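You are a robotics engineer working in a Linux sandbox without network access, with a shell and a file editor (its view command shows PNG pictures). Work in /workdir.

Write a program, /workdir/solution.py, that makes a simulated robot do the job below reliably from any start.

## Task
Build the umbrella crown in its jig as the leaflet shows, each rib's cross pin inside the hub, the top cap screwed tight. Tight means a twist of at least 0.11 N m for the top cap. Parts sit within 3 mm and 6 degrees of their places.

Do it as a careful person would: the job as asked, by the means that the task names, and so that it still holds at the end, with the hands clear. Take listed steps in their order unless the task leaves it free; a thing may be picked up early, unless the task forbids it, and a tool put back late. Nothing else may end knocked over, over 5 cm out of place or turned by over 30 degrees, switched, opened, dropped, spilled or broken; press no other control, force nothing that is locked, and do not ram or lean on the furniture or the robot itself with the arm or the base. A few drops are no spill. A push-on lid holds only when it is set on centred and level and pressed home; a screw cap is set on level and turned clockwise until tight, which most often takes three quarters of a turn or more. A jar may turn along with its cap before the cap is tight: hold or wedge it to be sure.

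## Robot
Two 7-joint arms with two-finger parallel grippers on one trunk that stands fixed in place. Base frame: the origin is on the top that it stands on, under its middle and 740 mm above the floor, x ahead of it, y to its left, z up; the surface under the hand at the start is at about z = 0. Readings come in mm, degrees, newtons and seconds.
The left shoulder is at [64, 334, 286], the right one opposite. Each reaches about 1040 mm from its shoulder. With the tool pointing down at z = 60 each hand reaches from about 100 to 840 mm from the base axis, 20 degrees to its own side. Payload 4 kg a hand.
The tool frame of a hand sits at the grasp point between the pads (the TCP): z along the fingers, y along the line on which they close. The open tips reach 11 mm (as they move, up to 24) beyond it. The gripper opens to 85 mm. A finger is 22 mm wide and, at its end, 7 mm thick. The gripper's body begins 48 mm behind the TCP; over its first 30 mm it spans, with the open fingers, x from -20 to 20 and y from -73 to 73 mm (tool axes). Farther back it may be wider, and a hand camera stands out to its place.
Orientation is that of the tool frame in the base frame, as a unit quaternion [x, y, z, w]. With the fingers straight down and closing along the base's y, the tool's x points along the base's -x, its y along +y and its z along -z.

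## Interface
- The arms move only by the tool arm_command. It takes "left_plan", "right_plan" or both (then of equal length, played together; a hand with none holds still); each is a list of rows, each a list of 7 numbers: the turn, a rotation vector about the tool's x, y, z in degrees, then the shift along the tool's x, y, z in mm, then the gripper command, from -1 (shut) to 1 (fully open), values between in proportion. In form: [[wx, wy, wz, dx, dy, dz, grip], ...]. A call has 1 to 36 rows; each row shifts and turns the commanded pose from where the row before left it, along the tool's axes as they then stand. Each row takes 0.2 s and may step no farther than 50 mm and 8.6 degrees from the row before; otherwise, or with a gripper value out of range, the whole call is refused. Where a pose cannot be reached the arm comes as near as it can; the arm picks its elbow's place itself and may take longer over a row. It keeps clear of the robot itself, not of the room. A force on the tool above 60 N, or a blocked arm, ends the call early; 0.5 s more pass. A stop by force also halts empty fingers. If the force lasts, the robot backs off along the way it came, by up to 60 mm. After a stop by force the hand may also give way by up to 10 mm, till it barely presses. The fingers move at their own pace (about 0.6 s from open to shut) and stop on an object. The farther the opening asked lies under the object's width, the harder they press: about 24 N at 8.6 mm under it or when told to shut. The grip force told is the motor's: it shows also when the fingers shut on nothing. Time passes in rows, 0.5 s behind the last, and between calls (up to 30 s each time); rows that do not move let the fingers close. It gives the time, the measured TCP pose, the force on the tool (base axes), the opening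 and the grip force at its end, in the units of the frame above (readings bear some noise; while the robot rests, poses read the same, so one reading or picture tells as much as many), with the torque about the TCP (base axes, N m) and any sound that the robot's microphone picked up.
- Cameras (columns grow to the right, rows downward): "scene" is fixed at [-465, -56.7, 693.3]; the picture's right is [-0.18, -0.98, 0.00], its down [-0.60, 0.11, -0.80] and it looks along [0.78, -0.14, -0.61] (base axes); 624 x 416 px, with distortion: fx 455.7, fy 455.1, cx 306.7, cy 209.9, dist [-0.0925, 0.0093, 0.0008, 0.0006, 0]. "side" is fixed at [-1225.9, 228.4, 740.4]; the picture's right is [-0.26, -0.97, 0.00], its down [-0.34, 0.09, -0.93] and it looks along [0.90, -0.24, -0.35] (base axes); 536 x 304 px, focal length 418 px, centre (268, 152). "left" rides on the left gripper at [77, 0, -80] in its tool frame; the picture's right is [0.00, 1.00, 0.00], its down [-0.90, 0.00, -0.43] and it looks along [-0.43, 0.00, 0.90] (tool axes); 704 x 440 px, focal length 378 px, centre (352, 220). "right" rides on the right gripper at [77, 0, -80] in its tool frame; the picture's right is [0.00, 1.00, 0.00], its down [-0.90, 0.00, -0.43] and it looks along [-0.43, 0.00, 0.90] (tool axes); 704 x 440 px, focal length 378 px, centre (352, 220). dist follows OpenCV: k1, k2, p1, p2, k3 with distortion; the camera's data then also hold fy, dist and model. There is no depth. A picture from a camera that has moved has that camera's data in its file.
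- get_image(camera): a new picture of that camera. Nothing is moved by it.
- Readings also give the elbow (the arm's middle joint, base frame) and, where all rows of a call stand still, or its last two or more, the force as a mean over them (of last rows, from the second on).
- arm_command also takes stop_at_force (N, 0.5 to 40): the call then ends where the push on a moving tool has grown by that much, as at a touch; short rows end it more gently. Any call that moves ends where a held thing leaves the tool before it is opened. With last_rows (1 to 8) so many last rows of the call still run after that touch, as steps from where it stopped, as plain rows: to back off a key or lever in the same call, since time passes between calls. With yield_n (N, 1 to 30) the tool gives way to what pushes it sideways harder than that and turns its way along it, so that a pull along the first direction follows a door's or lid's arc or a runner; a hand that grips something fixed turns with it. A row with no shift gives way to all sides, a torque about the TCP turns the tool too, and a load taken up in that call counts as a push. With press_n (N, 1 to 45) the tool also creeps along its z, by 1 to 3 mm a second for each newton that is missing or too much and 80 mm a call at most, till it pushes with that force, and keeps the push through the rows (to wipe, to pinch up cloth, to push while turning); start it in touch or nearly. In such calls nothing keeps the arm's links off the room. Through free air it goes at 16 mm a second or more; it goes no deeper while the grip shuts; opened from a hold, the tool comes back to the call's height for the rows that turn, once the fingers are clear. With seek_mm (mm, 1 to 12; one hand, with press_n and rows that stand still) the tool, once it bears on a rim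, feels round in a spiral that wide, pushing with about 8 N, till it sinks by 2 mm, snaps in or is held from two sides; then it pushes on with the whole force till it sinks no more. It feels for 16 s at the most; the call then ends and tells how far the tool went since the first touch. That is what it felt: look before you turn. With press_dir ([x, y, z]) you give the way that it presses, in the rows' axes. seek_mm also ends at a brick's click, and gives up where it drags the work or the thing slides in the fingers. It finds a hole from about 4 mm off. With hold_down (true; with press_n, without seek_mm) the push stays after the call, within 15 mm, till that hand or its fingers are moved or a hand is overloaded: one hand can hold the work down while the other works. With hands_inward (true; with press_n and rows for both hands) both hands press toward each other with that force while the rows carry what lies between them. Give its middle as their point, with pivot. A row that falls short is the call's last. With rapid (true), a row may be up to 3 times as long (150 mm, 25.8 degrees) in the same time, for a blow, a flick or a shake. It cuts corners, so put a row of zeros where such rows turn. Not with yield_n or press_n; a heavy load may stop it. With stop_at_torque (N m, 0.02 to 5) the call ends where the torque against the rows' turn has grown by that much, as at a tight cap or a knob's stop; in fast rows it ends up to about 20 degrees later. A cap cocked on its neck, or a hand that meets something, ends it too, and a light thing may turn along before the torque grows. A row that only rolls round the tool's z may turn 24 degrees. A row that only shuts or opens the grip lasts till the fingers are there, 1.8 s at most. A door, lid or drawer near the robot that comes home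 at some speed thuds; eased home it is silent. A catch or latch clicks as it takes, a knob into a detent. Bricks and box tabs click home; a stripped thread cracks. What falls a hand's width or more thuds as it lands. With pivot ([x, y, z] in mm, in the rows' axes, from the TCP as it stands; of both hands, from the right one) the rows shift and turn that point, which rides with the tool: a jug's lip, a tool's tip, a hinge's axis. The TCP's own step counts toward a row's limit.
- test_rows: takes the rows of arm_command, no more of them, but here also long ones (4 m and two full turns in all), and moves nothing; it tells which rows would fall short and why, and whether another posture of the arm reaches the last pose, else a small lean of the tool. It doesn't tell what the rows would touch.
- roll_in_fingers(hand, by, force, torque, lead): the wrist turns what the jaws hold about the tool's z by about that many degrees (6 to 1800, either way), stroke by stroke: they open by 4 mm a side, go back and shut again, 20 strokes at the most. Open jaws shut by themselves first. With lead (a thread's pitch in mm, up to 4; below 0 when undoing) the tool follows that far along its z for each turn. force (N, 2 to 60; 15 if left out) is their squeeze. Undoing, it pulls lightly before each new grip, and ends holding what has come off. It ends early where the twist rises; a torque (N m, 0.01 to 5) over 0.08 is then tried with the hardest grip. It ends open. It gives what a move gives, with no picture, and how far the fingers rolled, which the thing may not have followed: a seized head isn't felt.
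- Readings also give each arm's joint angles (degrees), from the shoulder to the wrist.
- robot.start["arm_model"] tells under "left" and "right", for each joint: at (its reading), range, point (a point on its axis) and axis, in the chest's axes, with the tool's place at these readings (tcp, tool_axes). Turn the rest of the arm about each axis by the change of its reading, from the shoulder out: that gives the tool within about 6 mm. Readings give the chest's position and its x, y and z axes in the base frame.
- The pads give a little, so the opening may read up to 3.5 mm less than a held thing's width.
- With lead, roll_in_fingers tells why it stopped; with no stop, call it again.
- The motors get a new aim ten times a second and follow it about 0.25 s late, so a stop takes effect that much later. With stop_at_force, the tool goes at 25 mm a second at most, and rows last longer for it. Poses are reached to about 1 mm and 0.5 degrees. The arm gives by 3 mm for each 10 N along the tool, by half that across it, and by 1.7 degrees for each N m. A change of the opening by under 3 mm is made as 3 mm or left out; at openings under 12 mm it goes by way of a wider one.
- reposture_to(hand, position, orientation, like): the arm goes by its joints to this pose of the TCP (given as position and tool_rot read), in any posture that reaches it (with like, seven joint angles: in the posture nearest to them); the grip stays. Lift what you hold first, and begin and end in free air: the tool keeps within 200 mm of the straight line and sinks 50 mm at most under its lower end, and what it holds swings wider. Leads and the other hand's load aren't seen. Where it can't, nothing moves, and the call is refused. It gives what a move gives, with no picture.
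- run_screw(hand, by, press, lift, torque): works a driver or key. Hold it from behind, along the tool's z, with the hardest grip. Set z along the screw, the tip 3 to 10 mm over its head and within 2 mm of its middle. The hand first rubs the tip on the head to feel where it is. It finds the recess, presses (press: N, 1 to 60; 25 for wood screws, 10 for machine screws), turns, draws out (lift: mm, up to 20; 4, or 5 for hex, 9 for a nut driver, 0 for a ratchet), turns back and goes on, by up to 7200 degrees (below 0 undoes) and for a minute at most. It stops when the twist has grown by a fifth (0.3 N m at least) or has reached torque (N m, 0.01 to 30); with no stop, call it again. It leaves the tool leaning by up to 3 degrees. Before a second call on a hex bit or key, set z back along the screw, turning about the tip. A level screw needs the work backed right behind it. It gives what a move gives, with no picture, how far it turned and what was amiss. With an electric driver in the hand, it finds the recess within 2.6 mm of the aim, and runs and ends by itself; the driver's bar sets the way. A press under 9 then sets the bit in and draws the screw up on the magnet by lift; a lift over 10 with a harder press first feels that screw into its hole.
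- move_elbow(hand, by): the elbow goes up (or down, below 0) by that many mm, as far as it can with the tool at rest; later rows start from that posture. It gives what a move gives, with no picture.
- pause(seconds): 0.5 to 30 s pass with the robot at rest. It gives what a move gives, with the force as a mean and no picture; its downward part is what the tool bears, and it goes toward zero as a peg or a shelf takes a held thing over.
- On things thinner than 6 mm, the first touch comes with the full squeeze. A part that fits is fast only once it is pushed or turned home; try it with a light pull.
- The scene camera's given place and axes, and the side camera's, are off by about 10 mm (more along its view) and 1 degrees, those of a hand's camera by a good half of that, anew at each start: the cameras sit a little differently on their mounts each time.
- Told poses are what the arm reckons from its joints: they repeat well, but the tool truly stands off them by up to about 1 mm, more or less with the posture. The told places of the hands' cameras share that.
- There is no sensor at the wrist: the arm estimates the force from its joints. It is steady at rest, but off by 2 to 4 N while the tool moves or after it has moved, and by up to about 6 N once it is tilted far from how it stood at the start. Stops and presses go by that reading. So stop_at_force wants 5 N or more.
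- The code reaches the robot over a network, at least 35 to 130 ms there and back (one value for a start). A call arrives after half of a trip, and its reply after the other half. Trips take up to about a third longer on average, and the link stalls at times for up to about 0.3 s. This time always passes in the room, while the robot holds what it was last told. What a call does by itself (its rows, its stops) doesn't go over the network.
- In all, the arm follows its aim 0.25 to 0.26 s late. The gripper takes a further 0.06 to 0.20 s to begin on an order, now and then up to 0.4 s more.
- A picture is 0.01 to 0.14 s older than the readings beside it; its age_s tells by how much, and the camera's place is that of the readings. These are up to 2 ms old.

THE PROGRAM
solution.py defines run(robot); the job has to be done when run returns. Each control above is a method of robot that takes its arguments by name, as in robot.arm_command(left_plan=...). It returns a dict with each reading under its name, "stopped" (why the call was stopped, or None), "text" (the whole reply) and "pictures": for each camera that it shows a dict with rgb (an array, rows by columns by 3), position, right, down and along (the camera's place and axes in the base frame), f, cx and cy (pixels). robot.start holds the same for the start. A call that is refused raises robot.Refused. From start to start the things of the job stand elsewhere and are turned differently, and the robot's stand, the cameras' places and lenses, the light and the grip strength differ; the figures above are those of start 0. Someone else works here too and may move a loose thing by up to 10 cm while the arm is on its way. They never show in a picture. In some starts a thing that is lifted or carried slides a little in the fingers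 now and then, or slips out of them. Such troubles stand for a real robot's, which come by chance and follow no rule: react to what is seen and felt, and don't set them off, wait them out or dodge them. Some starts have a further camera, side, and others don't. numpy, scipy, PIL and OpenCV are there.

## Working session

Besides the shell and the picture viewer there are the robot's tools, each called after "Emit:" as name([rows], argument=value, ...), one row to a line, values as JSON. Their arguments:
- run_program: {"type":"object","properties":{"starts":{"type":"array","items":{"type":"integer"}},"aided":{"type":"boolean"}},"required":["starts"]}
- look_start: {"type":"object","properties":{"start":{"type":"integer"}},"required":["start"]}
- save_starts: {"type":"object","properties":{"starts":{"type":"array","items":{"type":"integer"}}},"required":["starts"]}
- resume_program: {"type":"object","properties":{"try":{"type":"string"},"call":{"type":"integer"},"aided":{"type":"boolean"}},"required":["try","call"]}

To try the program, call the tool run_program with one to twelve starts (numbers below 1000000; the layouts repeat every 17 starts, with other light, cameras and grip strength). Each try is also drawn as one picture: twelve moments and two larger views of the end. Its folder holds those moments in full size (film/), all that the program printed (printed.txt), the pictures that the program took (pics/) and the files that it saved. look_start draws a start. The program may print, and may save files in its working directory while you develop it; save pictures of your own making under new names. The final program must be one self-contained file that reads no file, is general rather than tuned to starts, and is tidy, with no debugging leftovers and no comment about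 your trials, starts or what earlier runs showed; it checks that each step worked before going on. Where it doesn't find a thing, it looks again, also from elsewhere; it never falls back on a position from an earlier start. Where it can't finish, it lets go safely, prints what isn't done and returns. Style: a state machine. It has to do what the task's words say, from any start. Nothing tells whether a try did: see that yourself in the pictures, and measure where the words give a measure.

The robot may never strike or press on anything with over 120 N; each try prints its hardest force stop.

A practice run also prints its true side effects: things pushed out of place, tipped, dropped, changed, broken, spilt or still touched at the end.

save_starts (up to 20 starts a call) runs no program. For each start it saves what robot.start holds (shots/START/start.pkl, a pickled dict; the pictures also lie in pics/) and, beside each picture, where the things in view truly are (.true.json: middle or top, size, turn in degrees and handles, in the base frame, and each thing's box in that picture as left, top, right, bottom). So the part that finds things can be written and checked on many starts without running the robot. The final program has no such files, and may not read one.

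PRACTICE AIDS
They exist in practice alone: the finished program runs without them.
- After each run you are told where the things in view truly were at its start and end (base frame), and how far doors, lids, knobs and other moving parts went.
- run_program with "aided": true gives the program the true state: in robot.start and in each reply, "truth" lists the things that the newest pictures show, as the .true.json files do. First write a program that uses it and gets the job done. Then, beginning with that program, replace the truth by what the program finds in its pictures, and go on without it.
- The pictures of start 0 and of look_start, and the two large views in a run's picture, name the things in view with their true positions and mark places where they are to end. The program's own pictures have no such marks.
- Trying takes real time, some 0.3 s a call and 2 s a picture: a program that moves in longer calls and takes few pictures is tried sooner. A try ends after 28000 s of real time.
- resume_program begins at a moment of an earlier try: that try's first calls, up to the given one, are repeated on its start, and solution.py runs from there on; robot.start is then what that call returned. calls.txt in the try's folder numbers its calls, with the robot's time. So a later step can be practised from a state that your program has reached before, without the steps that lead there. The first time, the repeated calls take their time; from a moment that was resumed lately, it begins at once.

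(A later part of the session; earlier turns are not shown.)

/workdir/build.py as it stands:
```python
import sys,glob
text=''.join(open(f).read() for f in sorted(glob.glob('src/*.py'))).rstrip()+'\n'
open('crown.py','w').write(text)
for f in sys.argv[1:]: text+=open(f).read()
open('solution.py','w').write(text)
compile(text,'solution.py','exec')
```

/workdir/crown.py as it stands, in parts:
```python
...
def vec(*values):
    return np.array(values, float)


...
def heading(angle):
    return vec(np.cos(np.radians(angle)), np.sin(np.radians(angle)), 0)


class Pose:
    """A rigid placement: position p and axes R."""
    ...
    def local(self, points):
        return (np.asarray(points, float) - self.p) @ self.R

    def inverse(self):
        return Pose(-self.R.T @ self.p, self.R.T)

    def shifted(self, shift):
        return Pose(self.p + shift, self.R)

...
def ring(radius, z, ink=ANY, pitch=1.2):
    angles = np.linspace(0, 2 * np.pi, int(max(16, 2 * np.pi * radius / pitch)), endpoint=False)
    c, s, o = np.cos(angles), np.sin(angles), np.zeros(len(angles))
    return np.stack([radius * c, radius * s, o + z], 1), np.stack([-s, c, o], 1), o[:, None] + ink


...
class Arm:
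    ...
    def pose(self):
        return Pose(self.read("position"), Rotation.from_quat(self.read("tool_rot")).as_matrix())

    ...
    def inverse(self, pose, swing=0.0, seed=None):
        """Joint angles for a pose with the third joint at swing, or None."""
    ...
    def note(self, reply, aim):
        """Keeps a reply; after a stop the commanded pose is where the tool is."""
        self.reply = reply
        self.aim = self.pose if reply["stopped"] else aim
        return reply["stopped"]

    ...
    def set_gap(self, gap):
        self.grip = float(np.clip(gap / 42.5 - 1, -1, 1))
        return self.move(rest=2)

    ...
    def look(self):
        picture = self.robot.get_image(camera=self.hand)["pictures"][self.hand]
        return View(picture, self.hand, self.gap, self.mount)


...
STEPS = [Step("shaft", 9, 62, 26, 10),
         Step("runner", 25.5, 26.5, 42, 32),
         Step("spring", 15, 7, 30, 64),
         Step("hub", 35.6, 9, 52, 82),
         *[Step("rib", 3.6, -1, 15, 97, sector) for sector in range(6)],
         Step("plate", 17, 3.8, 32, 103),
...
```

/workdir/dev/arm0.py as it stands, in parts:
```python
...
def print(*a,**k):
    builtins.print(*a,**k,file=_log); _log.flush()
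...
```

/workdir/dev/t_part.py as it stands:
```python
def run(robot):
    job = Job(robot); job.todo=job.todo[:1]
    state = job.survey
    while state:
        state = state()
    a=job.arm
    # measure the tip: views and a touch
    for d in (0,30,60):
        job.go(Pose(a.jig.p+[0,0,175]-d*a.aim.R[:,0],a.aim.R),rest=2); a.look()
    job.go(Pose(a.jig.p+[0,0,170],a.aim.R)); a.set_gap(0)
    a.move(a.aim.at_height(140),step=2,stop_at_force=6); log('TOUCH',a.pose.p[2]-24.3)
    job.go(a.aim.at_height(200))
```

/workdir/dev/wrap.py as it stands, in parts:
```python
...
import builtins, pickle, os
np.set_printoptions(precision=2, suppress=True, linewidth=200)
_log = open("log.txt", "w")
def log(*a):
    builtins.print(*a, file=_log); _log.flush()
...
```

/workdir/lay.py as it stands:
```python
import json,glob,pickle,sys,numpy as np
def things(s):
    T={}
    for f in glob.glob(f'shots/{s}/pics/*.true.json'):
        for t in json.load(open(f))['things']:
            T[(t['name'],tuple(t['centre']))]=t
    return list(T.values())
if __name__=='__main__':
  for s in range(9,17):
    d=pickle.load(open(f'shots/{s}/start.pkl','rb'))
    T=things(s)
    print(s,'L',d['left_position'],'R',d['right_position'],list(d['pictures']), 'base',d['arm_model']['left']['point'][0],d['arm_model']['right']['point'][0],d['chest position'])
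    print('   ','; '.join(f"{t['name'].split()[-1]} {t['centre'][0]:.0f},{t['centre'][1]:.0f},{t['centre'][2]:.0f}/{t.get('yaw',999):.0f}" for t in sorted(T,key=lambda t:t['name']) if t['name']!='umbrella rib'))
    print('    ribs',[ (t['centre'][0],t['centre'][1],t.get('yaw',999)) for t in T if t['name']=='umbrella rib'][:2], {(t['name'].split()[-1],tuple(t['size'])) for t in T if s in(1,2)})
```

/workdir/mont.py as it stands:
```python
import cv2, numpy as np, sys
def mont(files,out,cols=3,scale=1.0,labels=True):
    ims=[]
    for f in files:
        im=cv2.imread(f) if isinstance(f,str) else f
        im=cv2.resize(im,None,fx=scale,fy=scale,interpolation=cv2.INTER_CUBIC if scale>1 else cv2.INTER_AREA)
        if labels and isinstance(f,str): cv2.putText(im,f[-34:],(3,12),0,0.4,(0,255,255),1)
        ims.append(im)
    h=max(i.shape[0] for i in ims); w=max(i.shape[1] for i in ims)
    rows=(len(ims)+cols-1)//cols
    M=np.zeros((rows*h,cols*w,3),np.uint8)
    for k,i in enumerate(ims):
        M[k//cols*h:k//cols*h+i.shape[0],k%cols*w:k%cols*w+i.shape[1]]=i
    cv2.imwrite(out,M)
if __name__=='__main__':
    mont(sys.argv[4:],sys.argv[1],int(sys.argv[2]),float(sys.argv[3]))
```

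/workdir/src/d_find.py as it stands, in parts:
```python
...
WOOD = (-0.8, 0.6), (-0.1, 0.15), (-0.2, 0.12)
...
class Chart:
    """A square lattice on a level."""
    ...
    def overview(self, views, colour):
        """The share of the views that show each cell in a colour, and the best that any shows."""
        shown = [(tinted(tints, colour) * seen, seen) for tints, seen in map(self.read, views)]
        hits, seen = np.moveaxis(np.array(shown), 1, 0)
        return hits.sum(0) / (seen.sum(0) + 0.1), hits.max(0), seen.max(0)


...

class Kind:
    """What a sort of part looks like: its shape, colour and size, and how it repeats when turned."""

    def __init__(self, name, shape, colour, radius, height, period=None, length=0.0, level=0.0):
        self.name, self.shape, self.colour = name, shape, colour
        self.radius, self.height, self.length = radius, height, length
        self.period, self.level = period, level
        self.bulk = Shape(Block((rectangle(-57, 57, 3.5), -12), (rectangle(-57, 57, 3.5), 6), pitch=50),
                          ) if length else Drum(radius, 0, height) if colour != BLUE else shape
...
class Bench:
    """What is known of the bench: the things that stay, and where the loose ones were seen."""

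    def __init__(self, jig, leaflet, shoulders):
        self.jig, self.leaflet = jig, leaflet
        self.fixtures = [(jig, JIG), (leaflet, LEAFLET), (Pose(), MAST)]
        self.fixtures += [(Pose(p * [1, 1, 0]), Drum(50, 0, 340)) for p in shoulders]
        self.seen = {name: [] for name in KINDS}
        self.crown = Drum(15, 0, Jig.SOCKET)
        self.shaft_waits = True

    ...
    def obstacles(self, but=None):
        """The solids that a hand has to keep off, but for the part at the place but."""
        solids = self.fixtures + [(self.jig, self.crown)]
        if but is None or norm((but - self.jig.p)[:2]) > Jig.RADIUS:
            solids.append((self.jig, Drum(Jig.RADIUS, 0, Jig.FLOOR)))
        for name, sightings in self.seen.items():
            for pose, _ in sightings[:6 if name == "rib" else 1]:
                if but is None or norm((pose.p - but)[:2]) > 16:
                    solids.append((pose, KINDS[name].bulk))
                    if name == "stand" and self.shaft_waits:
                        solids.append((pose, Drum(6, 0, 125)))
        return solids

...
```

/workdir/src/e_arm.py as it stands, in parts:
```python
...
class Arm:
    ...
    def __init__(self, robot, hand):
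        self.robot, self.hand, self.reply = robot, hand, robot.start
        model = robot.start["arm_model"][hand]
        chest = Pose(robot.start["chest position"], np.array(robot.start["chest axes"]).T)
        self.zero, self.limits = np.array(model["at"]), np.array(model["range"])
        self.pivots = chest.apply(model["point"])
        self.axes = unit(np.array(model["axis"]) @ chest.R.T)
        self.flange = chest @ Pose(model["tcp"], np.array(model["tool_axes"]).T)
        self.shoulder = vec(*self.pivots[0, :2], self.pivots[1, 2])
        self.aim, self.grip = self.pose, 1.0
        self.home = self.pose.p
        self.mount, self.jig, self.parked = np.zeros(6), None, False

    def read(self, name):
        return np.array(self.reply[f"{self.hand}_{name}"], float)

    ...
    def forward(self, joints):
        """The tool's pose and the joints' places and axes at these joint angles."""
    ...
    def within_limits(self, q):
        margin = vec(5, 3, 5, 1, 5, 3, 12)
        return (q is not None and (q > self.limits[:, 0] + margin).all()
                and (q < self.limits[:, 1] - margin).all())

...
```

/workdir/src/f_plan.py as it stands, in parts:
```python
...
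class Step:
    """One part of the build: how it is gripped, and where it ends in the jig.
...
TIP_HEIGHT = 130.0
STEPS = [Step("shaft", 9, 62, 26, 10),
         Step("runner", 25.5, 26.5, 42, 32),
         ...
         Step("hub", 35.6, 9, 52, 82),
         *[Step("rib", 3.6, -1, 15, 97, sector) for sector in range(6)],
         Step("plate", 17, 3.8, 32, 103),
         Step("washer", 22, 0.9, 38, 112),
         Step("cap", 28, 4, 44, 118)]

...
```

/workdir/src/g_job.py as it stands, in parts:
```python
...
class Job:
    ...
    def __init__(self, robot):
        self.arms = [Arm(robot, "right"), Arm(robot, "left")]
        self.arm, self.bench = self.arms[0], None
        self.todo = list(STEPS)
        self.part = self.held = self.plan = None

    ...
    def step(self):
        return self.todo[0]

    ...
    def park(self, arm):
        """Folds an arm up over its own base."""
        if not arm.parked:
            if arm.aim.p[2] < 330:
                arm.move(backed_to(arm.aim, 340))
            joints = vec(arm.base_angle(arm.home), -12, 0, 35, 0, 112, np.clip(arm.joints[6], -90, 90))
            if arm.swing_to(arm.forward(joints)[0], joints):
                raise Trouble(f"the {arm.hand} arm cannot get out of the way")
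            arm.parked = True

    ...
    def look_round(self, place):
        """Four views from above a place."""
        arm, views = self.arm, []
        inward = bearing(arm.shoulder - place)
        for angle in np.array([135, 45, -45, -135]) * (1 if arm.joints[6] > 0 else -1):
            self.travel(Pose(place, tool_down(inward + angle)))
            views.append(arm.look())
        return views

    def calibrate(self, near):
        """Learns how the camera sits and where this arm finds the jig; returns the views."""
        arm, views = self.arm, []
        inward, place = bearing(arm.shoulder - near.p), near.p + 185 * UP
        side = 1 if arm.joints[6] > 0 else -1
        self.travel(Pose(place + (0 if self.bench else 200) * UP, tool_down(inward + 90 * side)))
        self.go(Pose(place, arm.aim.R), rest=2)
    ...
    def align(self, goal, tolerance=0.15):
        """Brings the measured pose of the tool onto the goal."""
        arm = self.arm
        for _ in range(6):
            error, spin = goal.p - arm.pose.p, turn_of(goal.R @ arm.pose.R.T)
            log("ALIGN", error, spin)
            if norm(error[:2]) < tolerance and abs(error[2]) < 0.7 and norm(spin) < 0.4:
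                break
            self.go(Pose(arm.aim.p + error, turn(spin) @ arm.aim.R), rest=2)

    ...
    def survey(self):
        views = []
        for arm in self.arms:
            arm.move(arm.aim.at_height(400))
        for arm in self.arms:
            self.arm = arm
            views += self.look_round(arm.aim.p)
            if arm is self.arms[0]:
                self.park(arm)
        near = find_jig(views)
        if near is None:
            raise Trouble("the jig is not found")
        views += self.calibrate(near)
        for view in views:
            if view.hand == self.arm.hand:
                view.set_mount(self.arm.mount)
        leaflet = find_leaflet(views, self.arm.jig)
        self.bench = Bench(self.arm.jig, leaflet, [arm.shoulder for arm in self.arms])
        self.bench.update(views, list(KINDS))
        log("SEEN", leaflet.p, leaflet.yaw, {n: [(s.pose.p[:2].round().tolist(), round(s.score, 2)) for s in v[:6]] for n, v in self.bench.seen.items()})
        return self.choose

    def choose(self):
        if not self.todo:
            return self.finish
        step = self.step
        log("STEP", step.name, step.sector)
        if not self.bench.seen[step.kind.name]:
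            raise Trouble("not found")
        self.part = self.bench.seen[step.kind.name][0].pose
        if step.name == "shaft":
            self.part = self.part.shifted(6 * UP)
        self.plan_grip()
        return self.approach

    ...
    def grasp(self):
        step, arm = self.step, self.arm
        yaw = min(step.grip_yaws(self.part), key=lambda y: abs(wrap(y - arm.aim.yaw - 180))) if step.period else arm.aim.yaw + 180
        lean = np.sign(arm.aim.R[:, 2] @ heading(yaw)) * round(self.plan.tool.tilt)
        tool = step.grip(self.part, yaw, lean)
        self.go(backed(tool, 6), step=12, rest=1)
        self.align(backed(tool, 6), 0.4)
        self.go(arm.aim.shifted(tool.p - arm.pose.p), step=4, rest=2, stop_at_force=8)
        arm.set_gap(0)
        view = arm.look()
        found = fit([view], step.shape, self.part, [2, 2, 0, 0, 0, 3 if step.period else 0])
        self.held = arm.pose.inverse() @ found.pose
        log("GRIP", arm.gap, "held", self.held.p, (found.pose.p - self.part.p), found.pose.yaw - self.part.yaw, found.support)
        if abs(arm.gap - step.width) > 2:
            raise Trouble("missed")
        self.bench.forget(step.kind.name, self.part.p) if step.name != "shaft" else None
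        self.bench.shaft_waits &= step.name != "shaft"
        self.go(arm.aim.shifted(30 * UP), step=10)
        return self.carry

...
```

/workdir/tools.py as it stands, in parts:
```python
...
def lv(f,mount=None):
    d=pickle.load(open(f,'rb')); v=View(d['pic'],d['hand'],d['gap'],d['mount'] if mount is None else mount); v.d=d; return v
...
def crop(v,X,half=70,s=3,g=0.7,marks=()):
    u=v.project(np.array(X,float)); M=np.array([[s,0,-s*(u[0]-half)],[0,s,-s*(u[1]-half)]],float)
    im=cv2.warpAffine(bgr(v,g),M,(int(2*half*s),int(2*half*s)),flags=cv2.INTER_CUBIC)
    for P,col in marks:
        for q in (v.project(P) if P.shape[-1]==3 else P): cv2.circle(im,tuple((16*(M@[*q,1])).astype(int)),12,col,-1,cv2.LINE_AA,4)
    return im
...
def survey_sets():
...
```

```bash
cd /workdir && python3 - <<'E'
p='/workdir/src/d_find.py'; s=open(p).read()
s=s.replace('''class Kind:''','''class Walls:
    """The sides of the bare bench top, but for those that are open toward a free point of the room."""

    def __init__(self, views, jig, free):
        chart = Chart(jig.p, 900, 10, 0)
        share, best, _ = chart.overview(views, WOOD)
        wood = cv2.morphologyEx(np.uint8(best > 0.8), cv2.MORPH_OPEN, np.ones((5, 5)))
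        _, labels, sizes, _ = cv2.connectedComponentsWithStats(wood)
        large = 1 + np.flatnonzero(sizes[1:, cv2.CC_STAT_AREA] > 0.15 * wood.sum())
        sides = ConvexHull(chart.points[np.isin(labels, large)][:, :2]).equations
        self.sides = sides[sides[:, :2] @ free[:2] + sides[:, 2] < 0]
        self.bare = chart.points[cv2.erode(np.uint8(share > 0.6), np.ones((7, 7))) > 0]

    def distance(self, points):
        return -(points[:, :2] @ self.sides[:, :2].T + self.sides[:, 2]).max(1)


class Kind:''')
s=s.replace('''    def __init__(self, jig, leaflet, shoulders):
        self.jig, self.leaflet = jig, leaflet
''','''    def __init__(self, jig, leaflet, walls, shoulders):
        self.jig, self.walls = jig, walls
''')
s=s.replace("solids = self.fixtures + [(self.jig, self.crown)]","solids = self.fixtures + [(self.jig, self.crown), (Pose(), self.walls)]")
open(p,'w').write(s)
p='/workdir/src/e_arm.py'; s=open(p).read()
s=s.replace("self.mount, self.jig, self.parked = np.zeros(6), None, False","self.mount, self.jig, self.walls, self.parked = np.zeros(6), None, None, False")
s=s.replace('''        margin = vec(5, 3, 5, 1, 5, 3, 12)
        return (q is not None and (q > self.limits[:, 0] + margin).all()
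                and (q < self.limits[:, 1] - margin).all())''','''        """Whether joint angles keep off the joints' ends, and the elbow off the walls."""
        margin = vec(5, 3, 5, 1, 5, 2, 12)
        if q is None or (q < self.limits[:, 0] + margin).any() or (q > self.limits[:, 1] - margin).any():
            return False
        elbow, shoulder = self.forward(q)[1][3], self.shoulder
        return self.walls is None or min(np.diff(self.walls.distance(np.array([shoulder, elbow]))) + 15,
                                         0) == 0 or self.walls.distance(elbow[None])[0] > 110''')
open(p,'w').write(s)
p='/workdir/src/g_job.py'; s=open(p).read()
s=s.replace("-12, 0, 35, 0, 112, np.clip","-2, 0, 22, 0, 113, np.clip")
s=s.replace('''        self.bench = Bench(self.arm.jig, leaflet, [arm.shoulder for arm in self.arms])
''','''        walls = Walls(views, self.arm.jig, self.room)
        for arm in self.arms:
            arm.walls = walls
        self.bench = Bench(self.arm.jig, leaflet, walls, [arm.shoulder for arm in self.arms])
''')
s=s.replace('''        self.todo = list(STEPS)
''','''        self.room = np.array(robot.start["pictures"]["scene"]["position"])
        self.todo = list(STEPS)
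''')
open(p,'w').write(s)
E
python3 build.py dev/wrap.py dev/t_part.py
cat > dev/o_wall.py <<'E'
import sys; sys.path.insert(0,'.')
from tools import *
for s,V,T,J in survey_sets():
    W=Walls(V[:12],J,vec(-465,-57,693))
    def ray(p,a):
        d=np.arange(0,1500,5.); ok=W.distance(np.array(p)+d[:,None]*heading(a))<0; return d[ok.argmax()] if ok.any() else None
    print(s%17,len(W.sides),'shoulders',W.distance(np.array([[62,332,0],[62,-332,0]])).round(),'parts',min(W.distance(np.array([t['centre']]))[0] for t in T if 'leaflet' not in t['name']).round(),[ray([300,0,0],a) for a in (0,90,180,270)],len(W.bare))
E
python3 dev/o_wall.py
```

```text
0 9 shoulders [216. 490.] parts 248.0 [np.float64(475.0), np.float64(465.0), None, np.float64(825.0)] 3342
1 7 shoulders [339. 152.] parts 298.0 [np.float64(395.0), np.float64(1010.0), np.float64(890.0), np.float64(485.0)] 4895
2 12 shoulders [238. 489.] parts 233.0 [np.float64(460.0), np.float64(470.0), None, np.float64(825.0)] 3637
3 12 shoulders [337. 103.] parts 256.0 [np.float64(340.0), np.float64(930.0), np.float64(1050.0), np.float64(440.0)] 4281
4 6 shoulders [327. 155.] parts 239.0 [np.float64(445.0), np.float64(1005.0), np.float64(870.0), np.float64(490.0)] 5301
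5 5 shoulders [317. 153.] parts 249.0 [np.float64(390.0), np.float64(1005.0), np.float64(795.0), np.float64(490.0)] 4924
6 8 shoulders [367. 112.] parts 215.0 [np.float64(440.0), np.float64(1060.0), np.float64(1035.0), np.float64(445.0)] 5480
7 7 shoulders [349. 162.] parts 202.0 [np.float64(390.0), np.float64(955.0), np.float64(970.0), np.float64(495.0)] 5130
8 9 shoulders [360.  56.] parts 257.0 [np.float64(390.0), np.float64(1055.0), np.float64(865.0), np.float64(440.0)] 4805
10 5 shoulders [307. 154.] parts 179.0 [np.float64(395.0), np.float64(1005.0), np.float64(775.0), np.float64(490.0)] 5570
11 10 shoulders [322. 112.] parts 244.0 [np.float64(340.0), np.float64(1060.0), np.float64(765.0), np.float64(445.0)] 5328
12 6 shoulders [271. 154.] parts 258.0 [np.float64(445.0), np.float64(1005.0), np.float64(740.0), np.float64(490.0)] 5875
13 5 shoulders [287. 154.] parts 271.0 [np.float64(445.0), np.float64(1005.0), np.float64(775.0), np.float64(490.0)] 5343
14 5 shoulders [371. 102.] parts 289.0 [np.float64(445.0), np.float64(1060.0), np.float64(1060.0), np.float64(435.0)] 5245
```

Emit:
run_program(starts=[6])

```text
start 6: the program ran to its end; ended at 172 s after 75 calls; force stops 0; side effects: none; picture: runs/014_start6/film.png
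truly, at the start (base frame, mm): umbrella shaft middle [293.0, 408.0, 65.0], turned -125.0 degrees; black runner middle [413.0, 378.0, 16.0], turned -159.0 degrees; buffer spring middle [354.0, 339.0, 10.0], turned 27.0 degrees; slotted hub middle [418.0, 524.0, 10.0], turned -55.0 degrees; brass lock plate middle [524.0, 450.0, 5.0], turned -114.0 degrees; red washer middle [203.0, 354.0, 3.0], turned -109.0 degrees; umbrella rib middle [218.0, 20.0, 15.0], turned -14.0 degrees; umbrella rib middle [210.0, -9.0, 15.0], turned -16.0 degrees; umbrella rib middle [202.0, -38.0, 15.0], turned -15.0 degrees; umbrella rib middle [194.0, -67.0, 15.0], turned -14.0 degrees; umbrella rib middle [186.0, -96.0, 15.0], turned -15.0 degrees; umbrella rib middle [178.0, -125.0, 15.0], turned -16.0 degrees; top cap middle [394.0, 457.0, 9.0], turned -12.0 degrees; crown leaflet middle [612.0, 135.0, 133.0], turned -85.0 degrees; shaft stand middle [293.0, 408.0, 13.0], turned -125.0 degrees; rib rest middle [194.0, -51.0, 6.0], turned -105.0 degrees
truly, at the end (base frame, mm): umbrella shaft middle [330.0, 155.0, 71.0], turned 149.0 degrees; black runner middle [413.0, 378.0, 16.0], turned -159.0 degrees; buffer spring middle [354.0, 339.0, 10.0], turned 27.0 degrees; slotted hub middle [418.0, 524.0, 10.0], turned -55.0 degrees; brass lock plate middle [524.0, 450.0, 5.0], turned -114.0 degrees; red washer middle [203.0, 354.0, 3.0], turned -109.0 degrees; umbrella rib middle [218.0, 20.0, 15.0], turned -14.0 degrees; umbrella rib middle [210.0, -9.0, 15.0], turned -16.0 degrees; umbrella rib middle [202.0, -38.0, 15.0], turned -15.0 degrees; umbrella rib middle [194.0, -67.0, 15.0], turned -14.0 degrees; umbrella rib middle [186.0, -96.0, 15.0], turned -15.0 degrees; umbrella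 rib middle [178.0, -125.0, 15.0], turned -16.0 degrees; top cap middle [394.0, 457.0, 9.0], turned -12.0 degrees; crown leaflet middle [612.0, 135.0, 133.0], turned -85.0 degrees; rib rest middle [194.0, -51.0, 6.0], turned -105.0 degrees; shaft stand middle [293.0, 408.0, 13.0], turned -125.0 degrees
truly, parts that move: white tip turns from 0 (shut) to 90 (open) degrees: -5 at the start, -5 to -5 on the way, -5 at the end
```

```bash
cd /workdir && sed -n '/CAL/,$p' $(ls -d runs/*_start6|tail -1)/log.txt | cut -c1-330
```

```text
CAL left [-3.1  -3.59  5.33  0.45  0.64  0.32] [330.85 155.86   0.  ] 30.002453801544686 0.9508381955157369
SEEN [515.85 125.86   0.  ] 6.000000000000001 {'stand': [([293.0, 408.0], np.float64(0.3))], 'runner': [([414.0, 379.0], np.float64(0.92)), ([392.0, 439.0], np.float64(0.02))], 'spring': [([355.0, 342.0], np.float64(0.81)), ([228.0, -75.0], np.float64(0.24)), ([294.0, 400.0], np.float64(0.22)), ([392.0, 465.0], np.float64(0.08))
STEP shaft None
PLAN left [293.26 408.34  92.4 ] -66.28840548858238 0.0 [-19.  -3.   0. 124.   0.  60. -95.] 84.9230762300557
   . l t126.4 aim [378.64 147.29 238.4 ] y-123 t0 err [-0.24 -0.19  0.1 ] F[ 0.1  0.3 -0.8] g25.6 q[ 31  12   2 106   0  62 -86]  
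   . l t129.4 aim [293.26 408.34 238.4 ] y-66 t0 err [-0.36  0.26  0.5 ] F[0.  0.1 0.9] g25.6 q[-18  -4   1 124   0  60 -95]  
   . l t130.7 aim [293.26 408.34 238.4 ] y-66 t0 err [-0.46  0.06  0.3 ] F[-0.2 -0.3  1.4] g25.6 q[-18  -4   1 124   0  60 -95]  
   [v012] left [293.13 408.81 238.65]
REFIND [([293.5, 408.4, 0.0], 54.4, np.float64(0.31))]
HEX 54.431134931596226 [0.23 0.24 0.24 0.24 0.23 0.23 0.22 0.22 0.21 0.21 0.2  0.21 0.21 0.21 0.21 0.21 0.21 0.22 0.22 0.22]
SHAFT [293.89 408.27   6.  ] 59.67846284039495 0.5056903640517679
PLAN left [293.89 408.27  92.4 ] -60.32153715960504 0.0 [ -19.   -3.    0.  124.    0.   60. -101.] 87.15751469926343
   . l t133.6 aim [293.89 408.27 168.4 ] y-60 t0 err [0.21 0.23 0.1 ] F[ 0.  -0.4  1.2] g25.6 q[ -18    4    1  132    0   44 -101]  
   [v013] left [294.15 408.99 168.52]
REFIND [([293.3, 409.0, 0.0], 54.6, np.float64(0.33))]
HEX 54.59542328332987 [0.27 0.28 0.28 0.28 0.26 0.25 0.25 0.24 0.23 0.22 0.21 0.21 0.2  0.2  0.21 0.22 0.23 0.23 0.25 0.26]
SHAFT [292.63 410.11   6.  ] 56.006906617532394 0.522778307278951
   . l t136.2 aim [292.63 410.11  98.4 ] y-64 t0 err [-0.03 -0.11 -0.1 ] F[-0.4 -0.4  0.3] g25.6 q[-18  15   1 139   0  26 -96]  
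ALIGN [0.03 0.11 0.1 ] [-0.06 -0.1  -0.24]
   . l t137.6 aim [292.67 410.23  92.5 ] y-64 t0 err [ 0.33 -0.03 -0.3 ] F[-1.2 -0.7  0.5] g25.6 q[-18  16   1 140   0  24 -96]  
   . l t139.0 aim [292.67 410.23  92.5 ] y-64 t0 err [ 0.43 -0.03 -0.2 ] F[-1.1 -0.8  1. ] g9.2 q[-18  16   1 140   0  24 -96]  
   [v014] left [293.44 410.99  92.31]
GRIP 9.2 held [-0.35  0.65 86.3 ] [1.06 0.15 0.  ] -1.629750532086831 0.3228992150221503
   . l t140.4 aim [292.67 410.23 122.5 ] y-64 t0 err [ 0.23 -0.03 -0.  ] F[ 0.5  2.1 -0.9] g9.2 q[-18  11   1 137   0  32 -96]  
PLACE [330.73 156.45  96.3 ] -148.1303866542779 [ 33.  14.   0. 122.   0.  44. -65.] 30.782527909062402
   . l t142.0 aim [292.67 410.23 230.  ] y-64 t0 err [-0.17 -0.23  0.1 ] F[-1.2  1.6 -0.5] g9.2 q[-17  -3   2 125   0  58 -97]  
   . l t145.1 aim [330.65 156.27 230.  ] y-148 t0 err [0.05 0.13 0.1 ] F[-0.7  1.5 -0.8] g9.2 q[ 30   7  -3 114   1  59 -65]  
   . l t146.8 aim [330.73 156.45 130.3 ] y-148 t0 err [0.17 0.05 0.3 ] F[-0.5  0.3  0.3] g9.2 q[ 32  18  -1 124   1  38 -65]  
   [v015] left [331.07 157.42 130.47]
HOVER [-0.7  -1.42  0.  ] 0.4668666632488365 0.5850311502946163
JIGHERE [0.29 0.02 0.  ] 0.8628879499356857
   . l t148.4 aim [332.25 156.25 121.3 ] y-150 t0 err [-0.15  0.55 -0.1 ] F[0.3 1.1 0.7] g9.2 q[ 31  19  -1 125   1  36 -63]  
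ALIGN [ 0.15 -0.55  0.1 ] [-0.08  0.3  -0.03]
   . l t149.6 aim [332.4 155.7 121.4] y-150 t0 err [-0.2 -0.3 -0.2] F[-0.3  1.2 -0.2] g9.2 q[ 31  19  -1 125   0  36 -63]  
ALIGN [0.05 0.85 0.1 ] [ 0.26 -0.09 -0.03]
   . l t150.9 aim [332.45 156.55 121.5 ] y-150 t0 err [-0.15 -0.05 -0.2 ] F[-0.4  0.5  0.5] g9.2 q[ 31  19  -1 124   0  37 -63]  
ALIGN [-0.05 -0.25  0.  ] [-0.12 -0.43 -0.03]
   . l t152.1 aim [332.4 156.3 121.5] y-150 t0 err [0.  0.2 0.5] F[-0.5  1.1  0.5] g9.2 q[ 31  19  -1 125   1  36 -63]  
ALIGN [-0.15 -0.25 -0.7 ] [-0.05  0.19 -0.03]
   . l t153.3 aim [332.24 156.05 120.81] y-150 t0 err [-0.14  0.35 -0.21] F[-0.3  1.5  1.1] g9.2 q[ 31  19  -1 125   1  36 -63]  
ALIGN [ 0.15 -0.15  0.7 ] [-0.05  0.19 -0.03]
   . l t154.6 aim [332.39 155.9  121.51] y-150 t0 err [0.11 0.6  0.29] F[-0.9  1.3 -0.1] g9.2 q[ 31  19  -1 125   0  36 -62]  
ALIGN [-0.25 -0.25 -0.5 ] [ 0.29 -0.2  -0.03]
   . l t155.8 aim [332.14 155.65 121.01] y-150 t0 err [-0.54  0.25  0.69] F[-0.4  1.2  0.6] g9.2 q[ 32  19  -1 125   1  36 -64]  
   . l t158.5 aim [332.14 155.65  90.3 ] y-150 t0 err [0.06 0.15 8.1 ] F[1.  0.7 2.3] g9.2 q[ 32  22  -1 126   1  32 -64] stopped in row 10 (left hand): the force on the tool changed by as much as was asked; the commanded pose now l 
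SEAT shaft [ 0.17  0.27 12.1 ] stopped in row 10 (left hand): the force on the tool changed by as much as was asked; the commanded pose now lies on the row's line, as far along as the tool got
   [v016] left [332.39 156.31  98.49]
   . l t159.9 aim [332.2 155.8  98.4] y-150 t0 err [ 0.   0.  -0.1] F[1.  0.4 1.9] g20.9 q[ 32  22  -1 126   1  32 -64]  
   . l t161.7 aim [332.2 155.8 175. ] y-150 t0 err [-0.2  0.  -0.2] F[0.  1.4 0.2] g20.9 q[ 32  13  -1 120   0  48 -64]  
   [v017] left [332.46 156.19 174.73]
   . l t163.1 aim [330.85 155.86 175.  ] y-150 t0 err [-0.45 -0.16 -0.4 ] F[-0.2  1.4  0.5] g20.9 q[ 32  12  -1 120   0  48 -64]  
   [v018] left [330.83 156.32 174.53]
   . l t164.4 aim [305.   140.64 174.93] y-150 t0 err [-0.5   0.26 -0.43] F[1.9 0.9 0. ] g20.9 q[ 35  11  -2 122   1  47 -69]  
   [v019] left [304.65 141.67 174.55]
   . l t165.8 aim [279.15 125.42 174.85] y-150 t0 err [-0.35 -0.32 -0.25] F[1.6 0.6 0.4] g20.9 q[ 39  10  -4 124   1  47 -75]  
   [v020] left [279.3  125.84 174.62]
   . l t167.0 aim [330.85 155.86 170.  ] y-150 t0 err [ 0.35  0.04 -0.1 ] F[-1.8  0.1  0. ] g20.9 q[ 32  13  -1 120   0  47 -63]  
   . l t168.4 aim [330.85 155.86 170.  ] y-150 t0 err [ 0.05 -0.06 -0.5 ] F[-0.5 -1.   0.8] g0.0 q[ 31  13  -1 121   0  46 -63]  
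   . l t171.0 aim [330.85 155.86 140.  ] y-150 t0 err [ 0.05 -0.06 14.  ] F[-0.5  2.   2.3] g0.0 q[ 32  15  -1 122   0  43 -63] stopped in row 10 (left hand): the force on the tool changed by as much as was asked; the commanded pose now l 
TOUCH 129.7
   . l t172.0 aim [330.9 155.8 200. ] y-150 t0 err [-0.7  0.3  0.4] F[-0.4  0.  -0.4] g0.0 q[ 31  10  -1 118   0  52 -63]  
```

```bash
cd /workdir && python3 -c "
from tools import *
r='runs/014_start6'; V={i:lv(f'{r}/v{i:03d}.pkl') for i in range(12,21)}
S=np.array([293.5,409,0]);J=np.array([330.9,155.9,0])
ims=[crop(V[12],S+[0,0,80],70,2.8),crop(V[13],S+[0,0,85],100,1.96),crop(V[14],S+[0,0,50],100,1.96),crop(V[15],J+[0,0,60],100,1.96),crop(V[16],J+[0,0,60],100,1.96)]
ims+=[crop(V[i],J+[0,0,105],70,2.8) for i in (17,19,20)]
mont(ims,'v/a.png',4)
"
```

```text
(no output)
```

View /workdir/v/a.png

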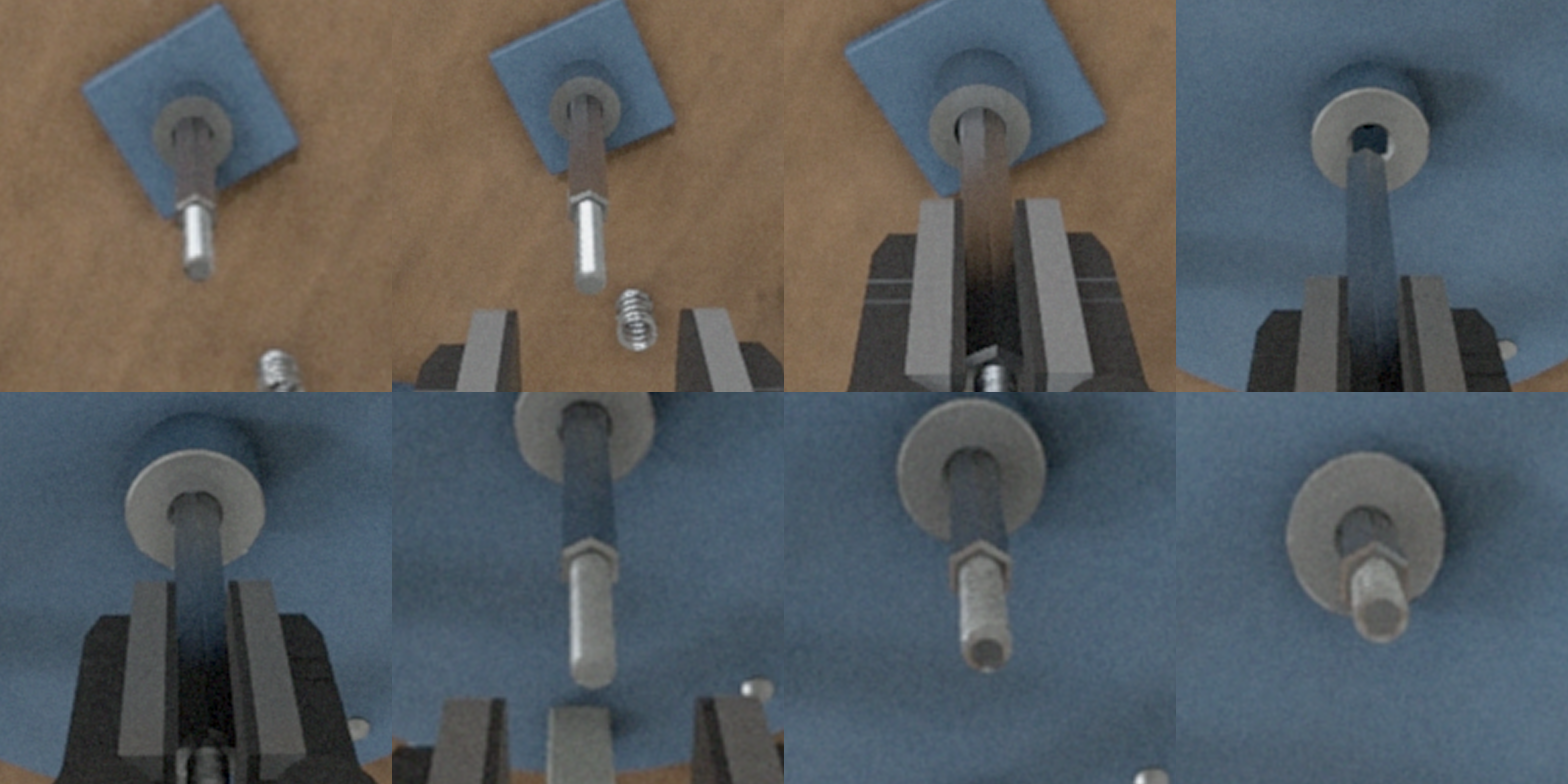

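```bash
cd /workdir && python3 - <<'E'
p='/workdir/src/f_plan.py'; s=open(p).read()
s=s.replace('Step("shaft", 9, 62, 26, 10)','Step("shaft", 9, 62, 26, 12)').replace("52, 82)","52, 84)").replace("15, 97, sector","15, 99, sector").replace("32, 103)","32, 105)").replace("38, 112)","38, 114)").replace("44, 118)","44, 120)")
open(p,'w').write(s)
p='/workdir/src/g_job.py'; s=open(p).read()
s=s.replace('''        self.held = arm.pose.inverse() @ found.pose
        log("GRIP"''','''        if step.name == "shaft":
            found = found._replace(pose=self.part.shifted(-arm.pose.local(self.part.p)[1] * arm.pose.R[:, 1]))
        self.held = arm.pose.inverse() @ found.pose
        log("GRIP"''')
s=s.replace('''        self.held = arm.pose.inverse() @ found.pose
        self.entry''','''        if step.name != "shaft":
            self.held = arm.pose.inverse() @ found.pose
        self.entry''')
s=s.replace("        for _ in range(6):\n            error, spin","        for _ in range(2):\n            error, spin")
s=s.replace('''        arm.look()
        arm.set_gap(step.width + 12)''','''        arm.look()
        if step.name == "cap":
            for _ in range(3):
                reply = arm.robot.roll_in_fingers(hand=arm.hand, by=1080, force=15, torque=0.14, lead=1.0)
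                log("ROLL", reply["text"])
                arm.note(reply, arm.aim); arm.aim = arm.pose
                arm.look()
                if "twist" in reply["text"]: break
        arm.set_gap(step.width + 12)''')
open(p,'w').write(s)
p='/workdir/src/d_find.py'; s=open(p).read()
s=s.replace("def __init__(self, views, jig, free):","def __init__(self, views, jig, shoulders, free):")
s=s.replace("        sides = ConvexHull(chart.points[np.isin(labels, large)][:, :2]).equations","        inside = [chart.points[np.isin(labels, large)]] + [p + ring(100, 0, pitch=40)[0] for p in shoulders]\n        sides = ConvexHull(np.vstack(inside)[:, :2]).equations")
open(p,'w').write(s)
p='/workdir/src/g_job.py'; s=open(p).read()
s=s.replace("Walls(views, self.arm.jig, self.room)","Walls(views, self.arm.jig, [arm.shoulder for arm in self.arms], self.room)")
open(p,'w').write(s)
E
cat >> dev/wrap.py <<'E'
_run = run
def run(robot):
    try: _run(robot)
    except Exception:
        import traceback; log(traceback.format_exc()); builtins.print("EXC", traceback.format_exc()[-200:])
E
sed -i 's/^np.set_printoptions(precision=2, suppress=True, linewidth=200)/np.set_printoptions(precision=2, suppress=True, linewidth=200, legacy="1.25")/' dev/wrap.py
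python3 build.py dev/wrap.py
```

```text
(no output)
```

Emit:
run_program(starts=[6])

```text
start 6: the program ran to its end; ended at 176 s after 76 calls; force stops 0; side effects: none; picture: runs/015_start6/film.png
truly, at the start (base frame, mm): umbrella shaft middle [293.0, 408.0, 65.0], turned -125.0 degrees; black runner middle [413.0, 378.0, 16.0], turned -159.0 degrees; buffer spring middle [354.0, 339.0, 10.0], turned 27.0 degrees; slotted hub middle [418.0, 524.0, 10.0], turned -55.0 degrees; brass lock plate middle [524.0, 450.0, 5.0], turned -114.0 degrees; red washer middle [203.0, 354.0, 3.0], turned -109.0 degrees; umbrella rib middle [218.0, 20.0, 15.0], turned -14.0 degrees; umbrella rib middle [210.0, -9.0, 15.0], turned -16.0 degrees; umbrella rib middle [202.0, -38.0, 15.0], turned -15.0 degrees; umbrella rib middle [194.0, -67.0, 15.0], turned -14.0 degrees; umbrella rib middle [186.0, -96.0, 15.0], turned -15.0 degrees; umbrella rib middle [178.0, -125.0, 15.0], turned -16.0 degrees; top cap middle [394.0, 457.0, 9.0], turned -12.0 degrees; crown leaflet middle [612.0, 135.0, 133.0], turned -85.0 degrees; shaft stand middle [293.0, 408.0, 13.0], turned -125.0 degrees; rib rest middle [194.0, -51.0, 6.0], turned -105.0 degrees
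truly, at the end (base frame, mm): umbrella shaft middle [330.0, 155.0, 71.0], turned 149.0 degrees; black runner middle [391.0, 263.0, 16.0], turned -147.0 degrees; buffer spring middle [354.0, 339.0, 10.0], turned 27.0 degrees; slotted hub middle [418.0, 524.0, 10.0], turned -55.0 degrees; brass lock plate middle [524.0, 450.0, 5.0], turned -114.0 degrees; red washer middle [203.0, 354.0, 3.0], turned -109.0 degrees; umbrella rib middle [218.0, 20.0, 15.0], turned -14.0 degrees; umbrella rib middle [210.0, -9.0, 15.0], turned -16.0 degrees; umbrella rib middle [202.0, -38.0, 15.0], turned -15.0 degrees; umbrella rib middle [194.0, -67.0, 15.0], turned -14.0 degrees; umbrella rib middle [186.0, -96.0, 15.0], turned -15.0 degrees; umbrella rib middle [178.0, -125.0, 15.0], turned -16.0 degrees; top cap middle [394.0, 457.0, 9.0], turned -12.0 degrees; shaft stand middle [293.0, 408.0, 13.0], turned -125.0 degrees; crown leaflet middle [612.0, 135.0, 133.0], turned -85.0 degrees; rib rest middle [194.0, -51.0, 6.0], turned -105.0 degrees
truly, parts that move: white tip turns from 0 (shut) to 90 (open) degrees: -5 at the start, -5 to -5 on the way, -5 at the end
EXC  travel
    raise Trouble(f"the {arm.hand} arm stopped: {why}")
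<run_path>.Trouble: the left arm stopped: stopped (left hand): the held thing left the tool; the commanded pose is now the measured one
```

```bash
cd /workdir && sed -n '/CAL/,$p' $(ls -d runs/*_start6|tail -1)/log.txt | grep -v '^   \. \|^   \[v\|ALIGN\|^HEX\|^PLAN\|^SEEN' | cut -c1-150
```

```text
CAL left [-3.15 -3.61  5.33  0.44  0.66  0.28] [330.82 155.85   0.  ] 30.042455973326938 0.9429771400366933
STEP shaft None
REFIND [([293.3, 408.9, 0.0], 54.5, 0.3)]
SHAFT [293.64 408.8    6.  ] 57.85645961674377 0.5187458517787221
REFIND [([293.6, 409.1, 0.0], 54.4, 0.34)]
SHAFT [293.88 408.68   6.  ] 55.50936185378824 0.5230584600189481
GRIP 9.2 held [-0.14  0.   86.2 ] [-0.02 -0.01  0.  ] 0.0 0.3601023084895555
PLACE [330.94 155.92  98.2 ] -149.7326976004232 [ 33.  14.   0. 122.   0.  44. -63.] 31.703419903716892
HOVER [ 0.76 -0.26  0.  ] 0.5128975148377072 0.6226583938095227
JIGHERE [0.49 0.02 0.  ] 0.8477946861161466
SEAT shaft [ 0.64 -0.25 12.3 ] stopped in row 10 (left hand): the force on the tool changed by as much as was asked; the commanded pose now lies on th
STEP runner None
REFIND [([414.4, 379.7, 0.0], 0.0, 0.49)]
REFIND [([414.5, 380.0, 0.0], 0.0, 0.35)]
GRIP 25.6 held [ 0.04  0.29 50.5 ] [-0.32  0.1   0.  ] 0.0 0.5687910593772421
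PLACE [330.65 156.18  82.5 ] -149.91125563181697 [ 32.   8.   0. 115.  -0.  57. -62.] 26.50340125731387
   SWING FAILED [296.05 136.19 222.55] [ 39.   6.   0. 117.  -0.  57. -69.] stopped (left hand): the held thing left the tool; the commanded pose is n
Traceback (most recent call last):
  File "solution.py", line 1360, in run
    try: _run(robot)
         ~~~~^^^^^^^
  File "solution.py", line 1327, in run
    state = state()
  File "solution.py", line 1272, in carry
    self.travel(plan.tool.shifted((entry - step.seat + 12) * UP + aside), plan.joints)
    ~~~~~~~~~~~^^^^^^^^^^^^^^^^^^^^^^^^^^^^^^^^^^^^^^^^^^^^^^^^^^^^^^^^^^^^^^^^^^^^^^^
  File "solution.py", line 1085, in travel
    raise Trouble(f"the {arm.hand} arm stopped: {why}")
<run_path>.Trouble: the left arm stopped: stopped (left hand): the held thing left the tool; the commanded pose is now the measured one
```

```bash
cd /workdir && sed -n '/STEP runner/,/Traceback/p' runs/015_start6/log.txt | cut -c1-420; ls runs/015_start6/film; cat runs/015_start6/printed.txt | tail -3; ls runs/015_start6/ | grep -v pkl
```

```text
STEP runner None
PLAN left [413.7  379.34  50.51] -105.0 0.0 [ -8.  19.   0. 117.   0.  44. -67.] 40.69026095927958
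   . l t156.8 aim [331.47 156.1  200.  ] y-150 t0 err [ 0.53 -0.6  -0.4 ] F[-0.3  1.1 -1.2] g42.0 q[ 30  10  -3 118   0  52 -63]  
   . l t159.2 aim [413.7  379.34 200.  ] y-105 t0 err [-0.1   0.76  0.4 ] F[-0.7  1.  -0.2] g42.0 q[ -6  14   2 112   0  54 -66]  
   . l t160.7 aim [413.7  379.34 146.01] y-105 t0 err [ 0.3   0.06 -0.11] F[-0.9  1.1  1. ] g42.0 q[ -6  19   2 117  -1  44 -66]  
   [v018] left [414.18 379.84 145.75]
REFIND [([414.4, 379.7, 0.0], 0.0, 0.49)]
PLAN left [414.45 379.68  50.51] -105.0 0.0 [ -8.  20.   0. 117.   0.  44. -67.] 41.57521805091248
   . l t163.4 aim [414.45 379.68  76.01] y-105 t0 err [-0.25 -0.28  0.39] F[0.1 0.3 0.5] g42.0 q[ -8  28   0 121  -1  30 -66]  
   [v019] left [414.43 380.17  76.4 ]
REFIND [([414.5, 380.0, 0.0], 0.0, 0.35)]
   . l t164.9 aim [414.48 379.98  56.51] y-105 t0 err [-0.38  0.42 -0.31] F[-0.2 -0.5 -0.2] g42.0 q[ -8  31   1 122  -1  27 -66]  
ALIGN [ 0.38 -0.42  0.31] [ 0.07 -0.09 -0.05]
   . l t166.2 aim [414.85 379.57  56.82] y-105 t0 err [ 0.15  0.03 -0.52] F[-0.1 -0.3 -0.3] g42.0 q[ -8  31   1 122  -1  27 -66]  
ALIGN [-0.52  0.38  0.21] [ 0.    0.   -0.05]
   . l t167.4 aim [414.33 379.95  57.04] y-105 t0 err [ 0.67 -0.35  0.06] F[-0.7  0.1 -0.8] g42.0 q[ -8  31   1 122  -1  27 -66]  
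   . l t168.9 aim [413.8  380.34  50.45] y-105 t0 err [-0.1  -0.14 -0.25] F[-0.7  0.9  0. ] g42.0 q[ -8  32   1 123  -1  26 -66]  
   . l t170.1 aim [413.8  380.34  50.45] y-105 t0 err [-0.   -0.14  0.05] F[-1.   1.1  0.2] g25.6 q[ -8  32   1 123  -1  26 -66]  
   [v020] left [414.17 380.86  50.5 ]
GRIP 25.6 held [ 0.04  0.29 50.5 ] [-0.32  0.1   0.  ] 0.0 0.5687910593772421
   . l t171.7 aim [413.8  380.34  80.45] y-105 t0 err [-0.3  -0.04 -0.35] F[ 0.6  0.7 -1. ] g25.6 q[ -8  28   1 121  -1  31 -66]  
PLACE [330.65 156.18  82.5 ] -149.91125563181697 [ 32.   8.   0. 115.  -0.  57. -62.] 26.50340125731387
   . l t173.5 aim [413.58 380.17 222.55] y-105 t0 err [-0.18 -0.37  0.75] F[-0.6  1.3  0.6] g25.6 q[ -7  12   2 109   0  58 -66]  
   . l t175.4 aim [296.05 136.19 222.55] y-150 t0 err [ 91.35 122.41   0.65] F[0.2 1.  1. ] g0.0 q[ 13  10   0 113   0  58 -68] stopped (left hand): the held thing left the tool; the commanded pose is now the measured one 
   SWING FAILED [296.05 136.19 222.55] [ 39.   6.   0. 117.  -0.  57. -69.] stopped (left hand): the held thing left the tool; the commanded pose is now the measured one
Traceback (most recent call last):
00_0s.png
01_17s.png
02_23s.png
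03_49s.png
04_56s.png
05_77s.png
06_90s.png
07_132s.png
08_140s.png
09_157s.png
10_166s.png
11_176s.png
    raise Trouble(f"the {arm.hand} arm stopped: {why}")
<run_path>.Trouble: the left arm stopped: stopped (left hand): the held thing left the tool; the commanded pose is now the measured one

calls.txt
film
film.png
log.txt
pics
printed.txt
solution.py
```

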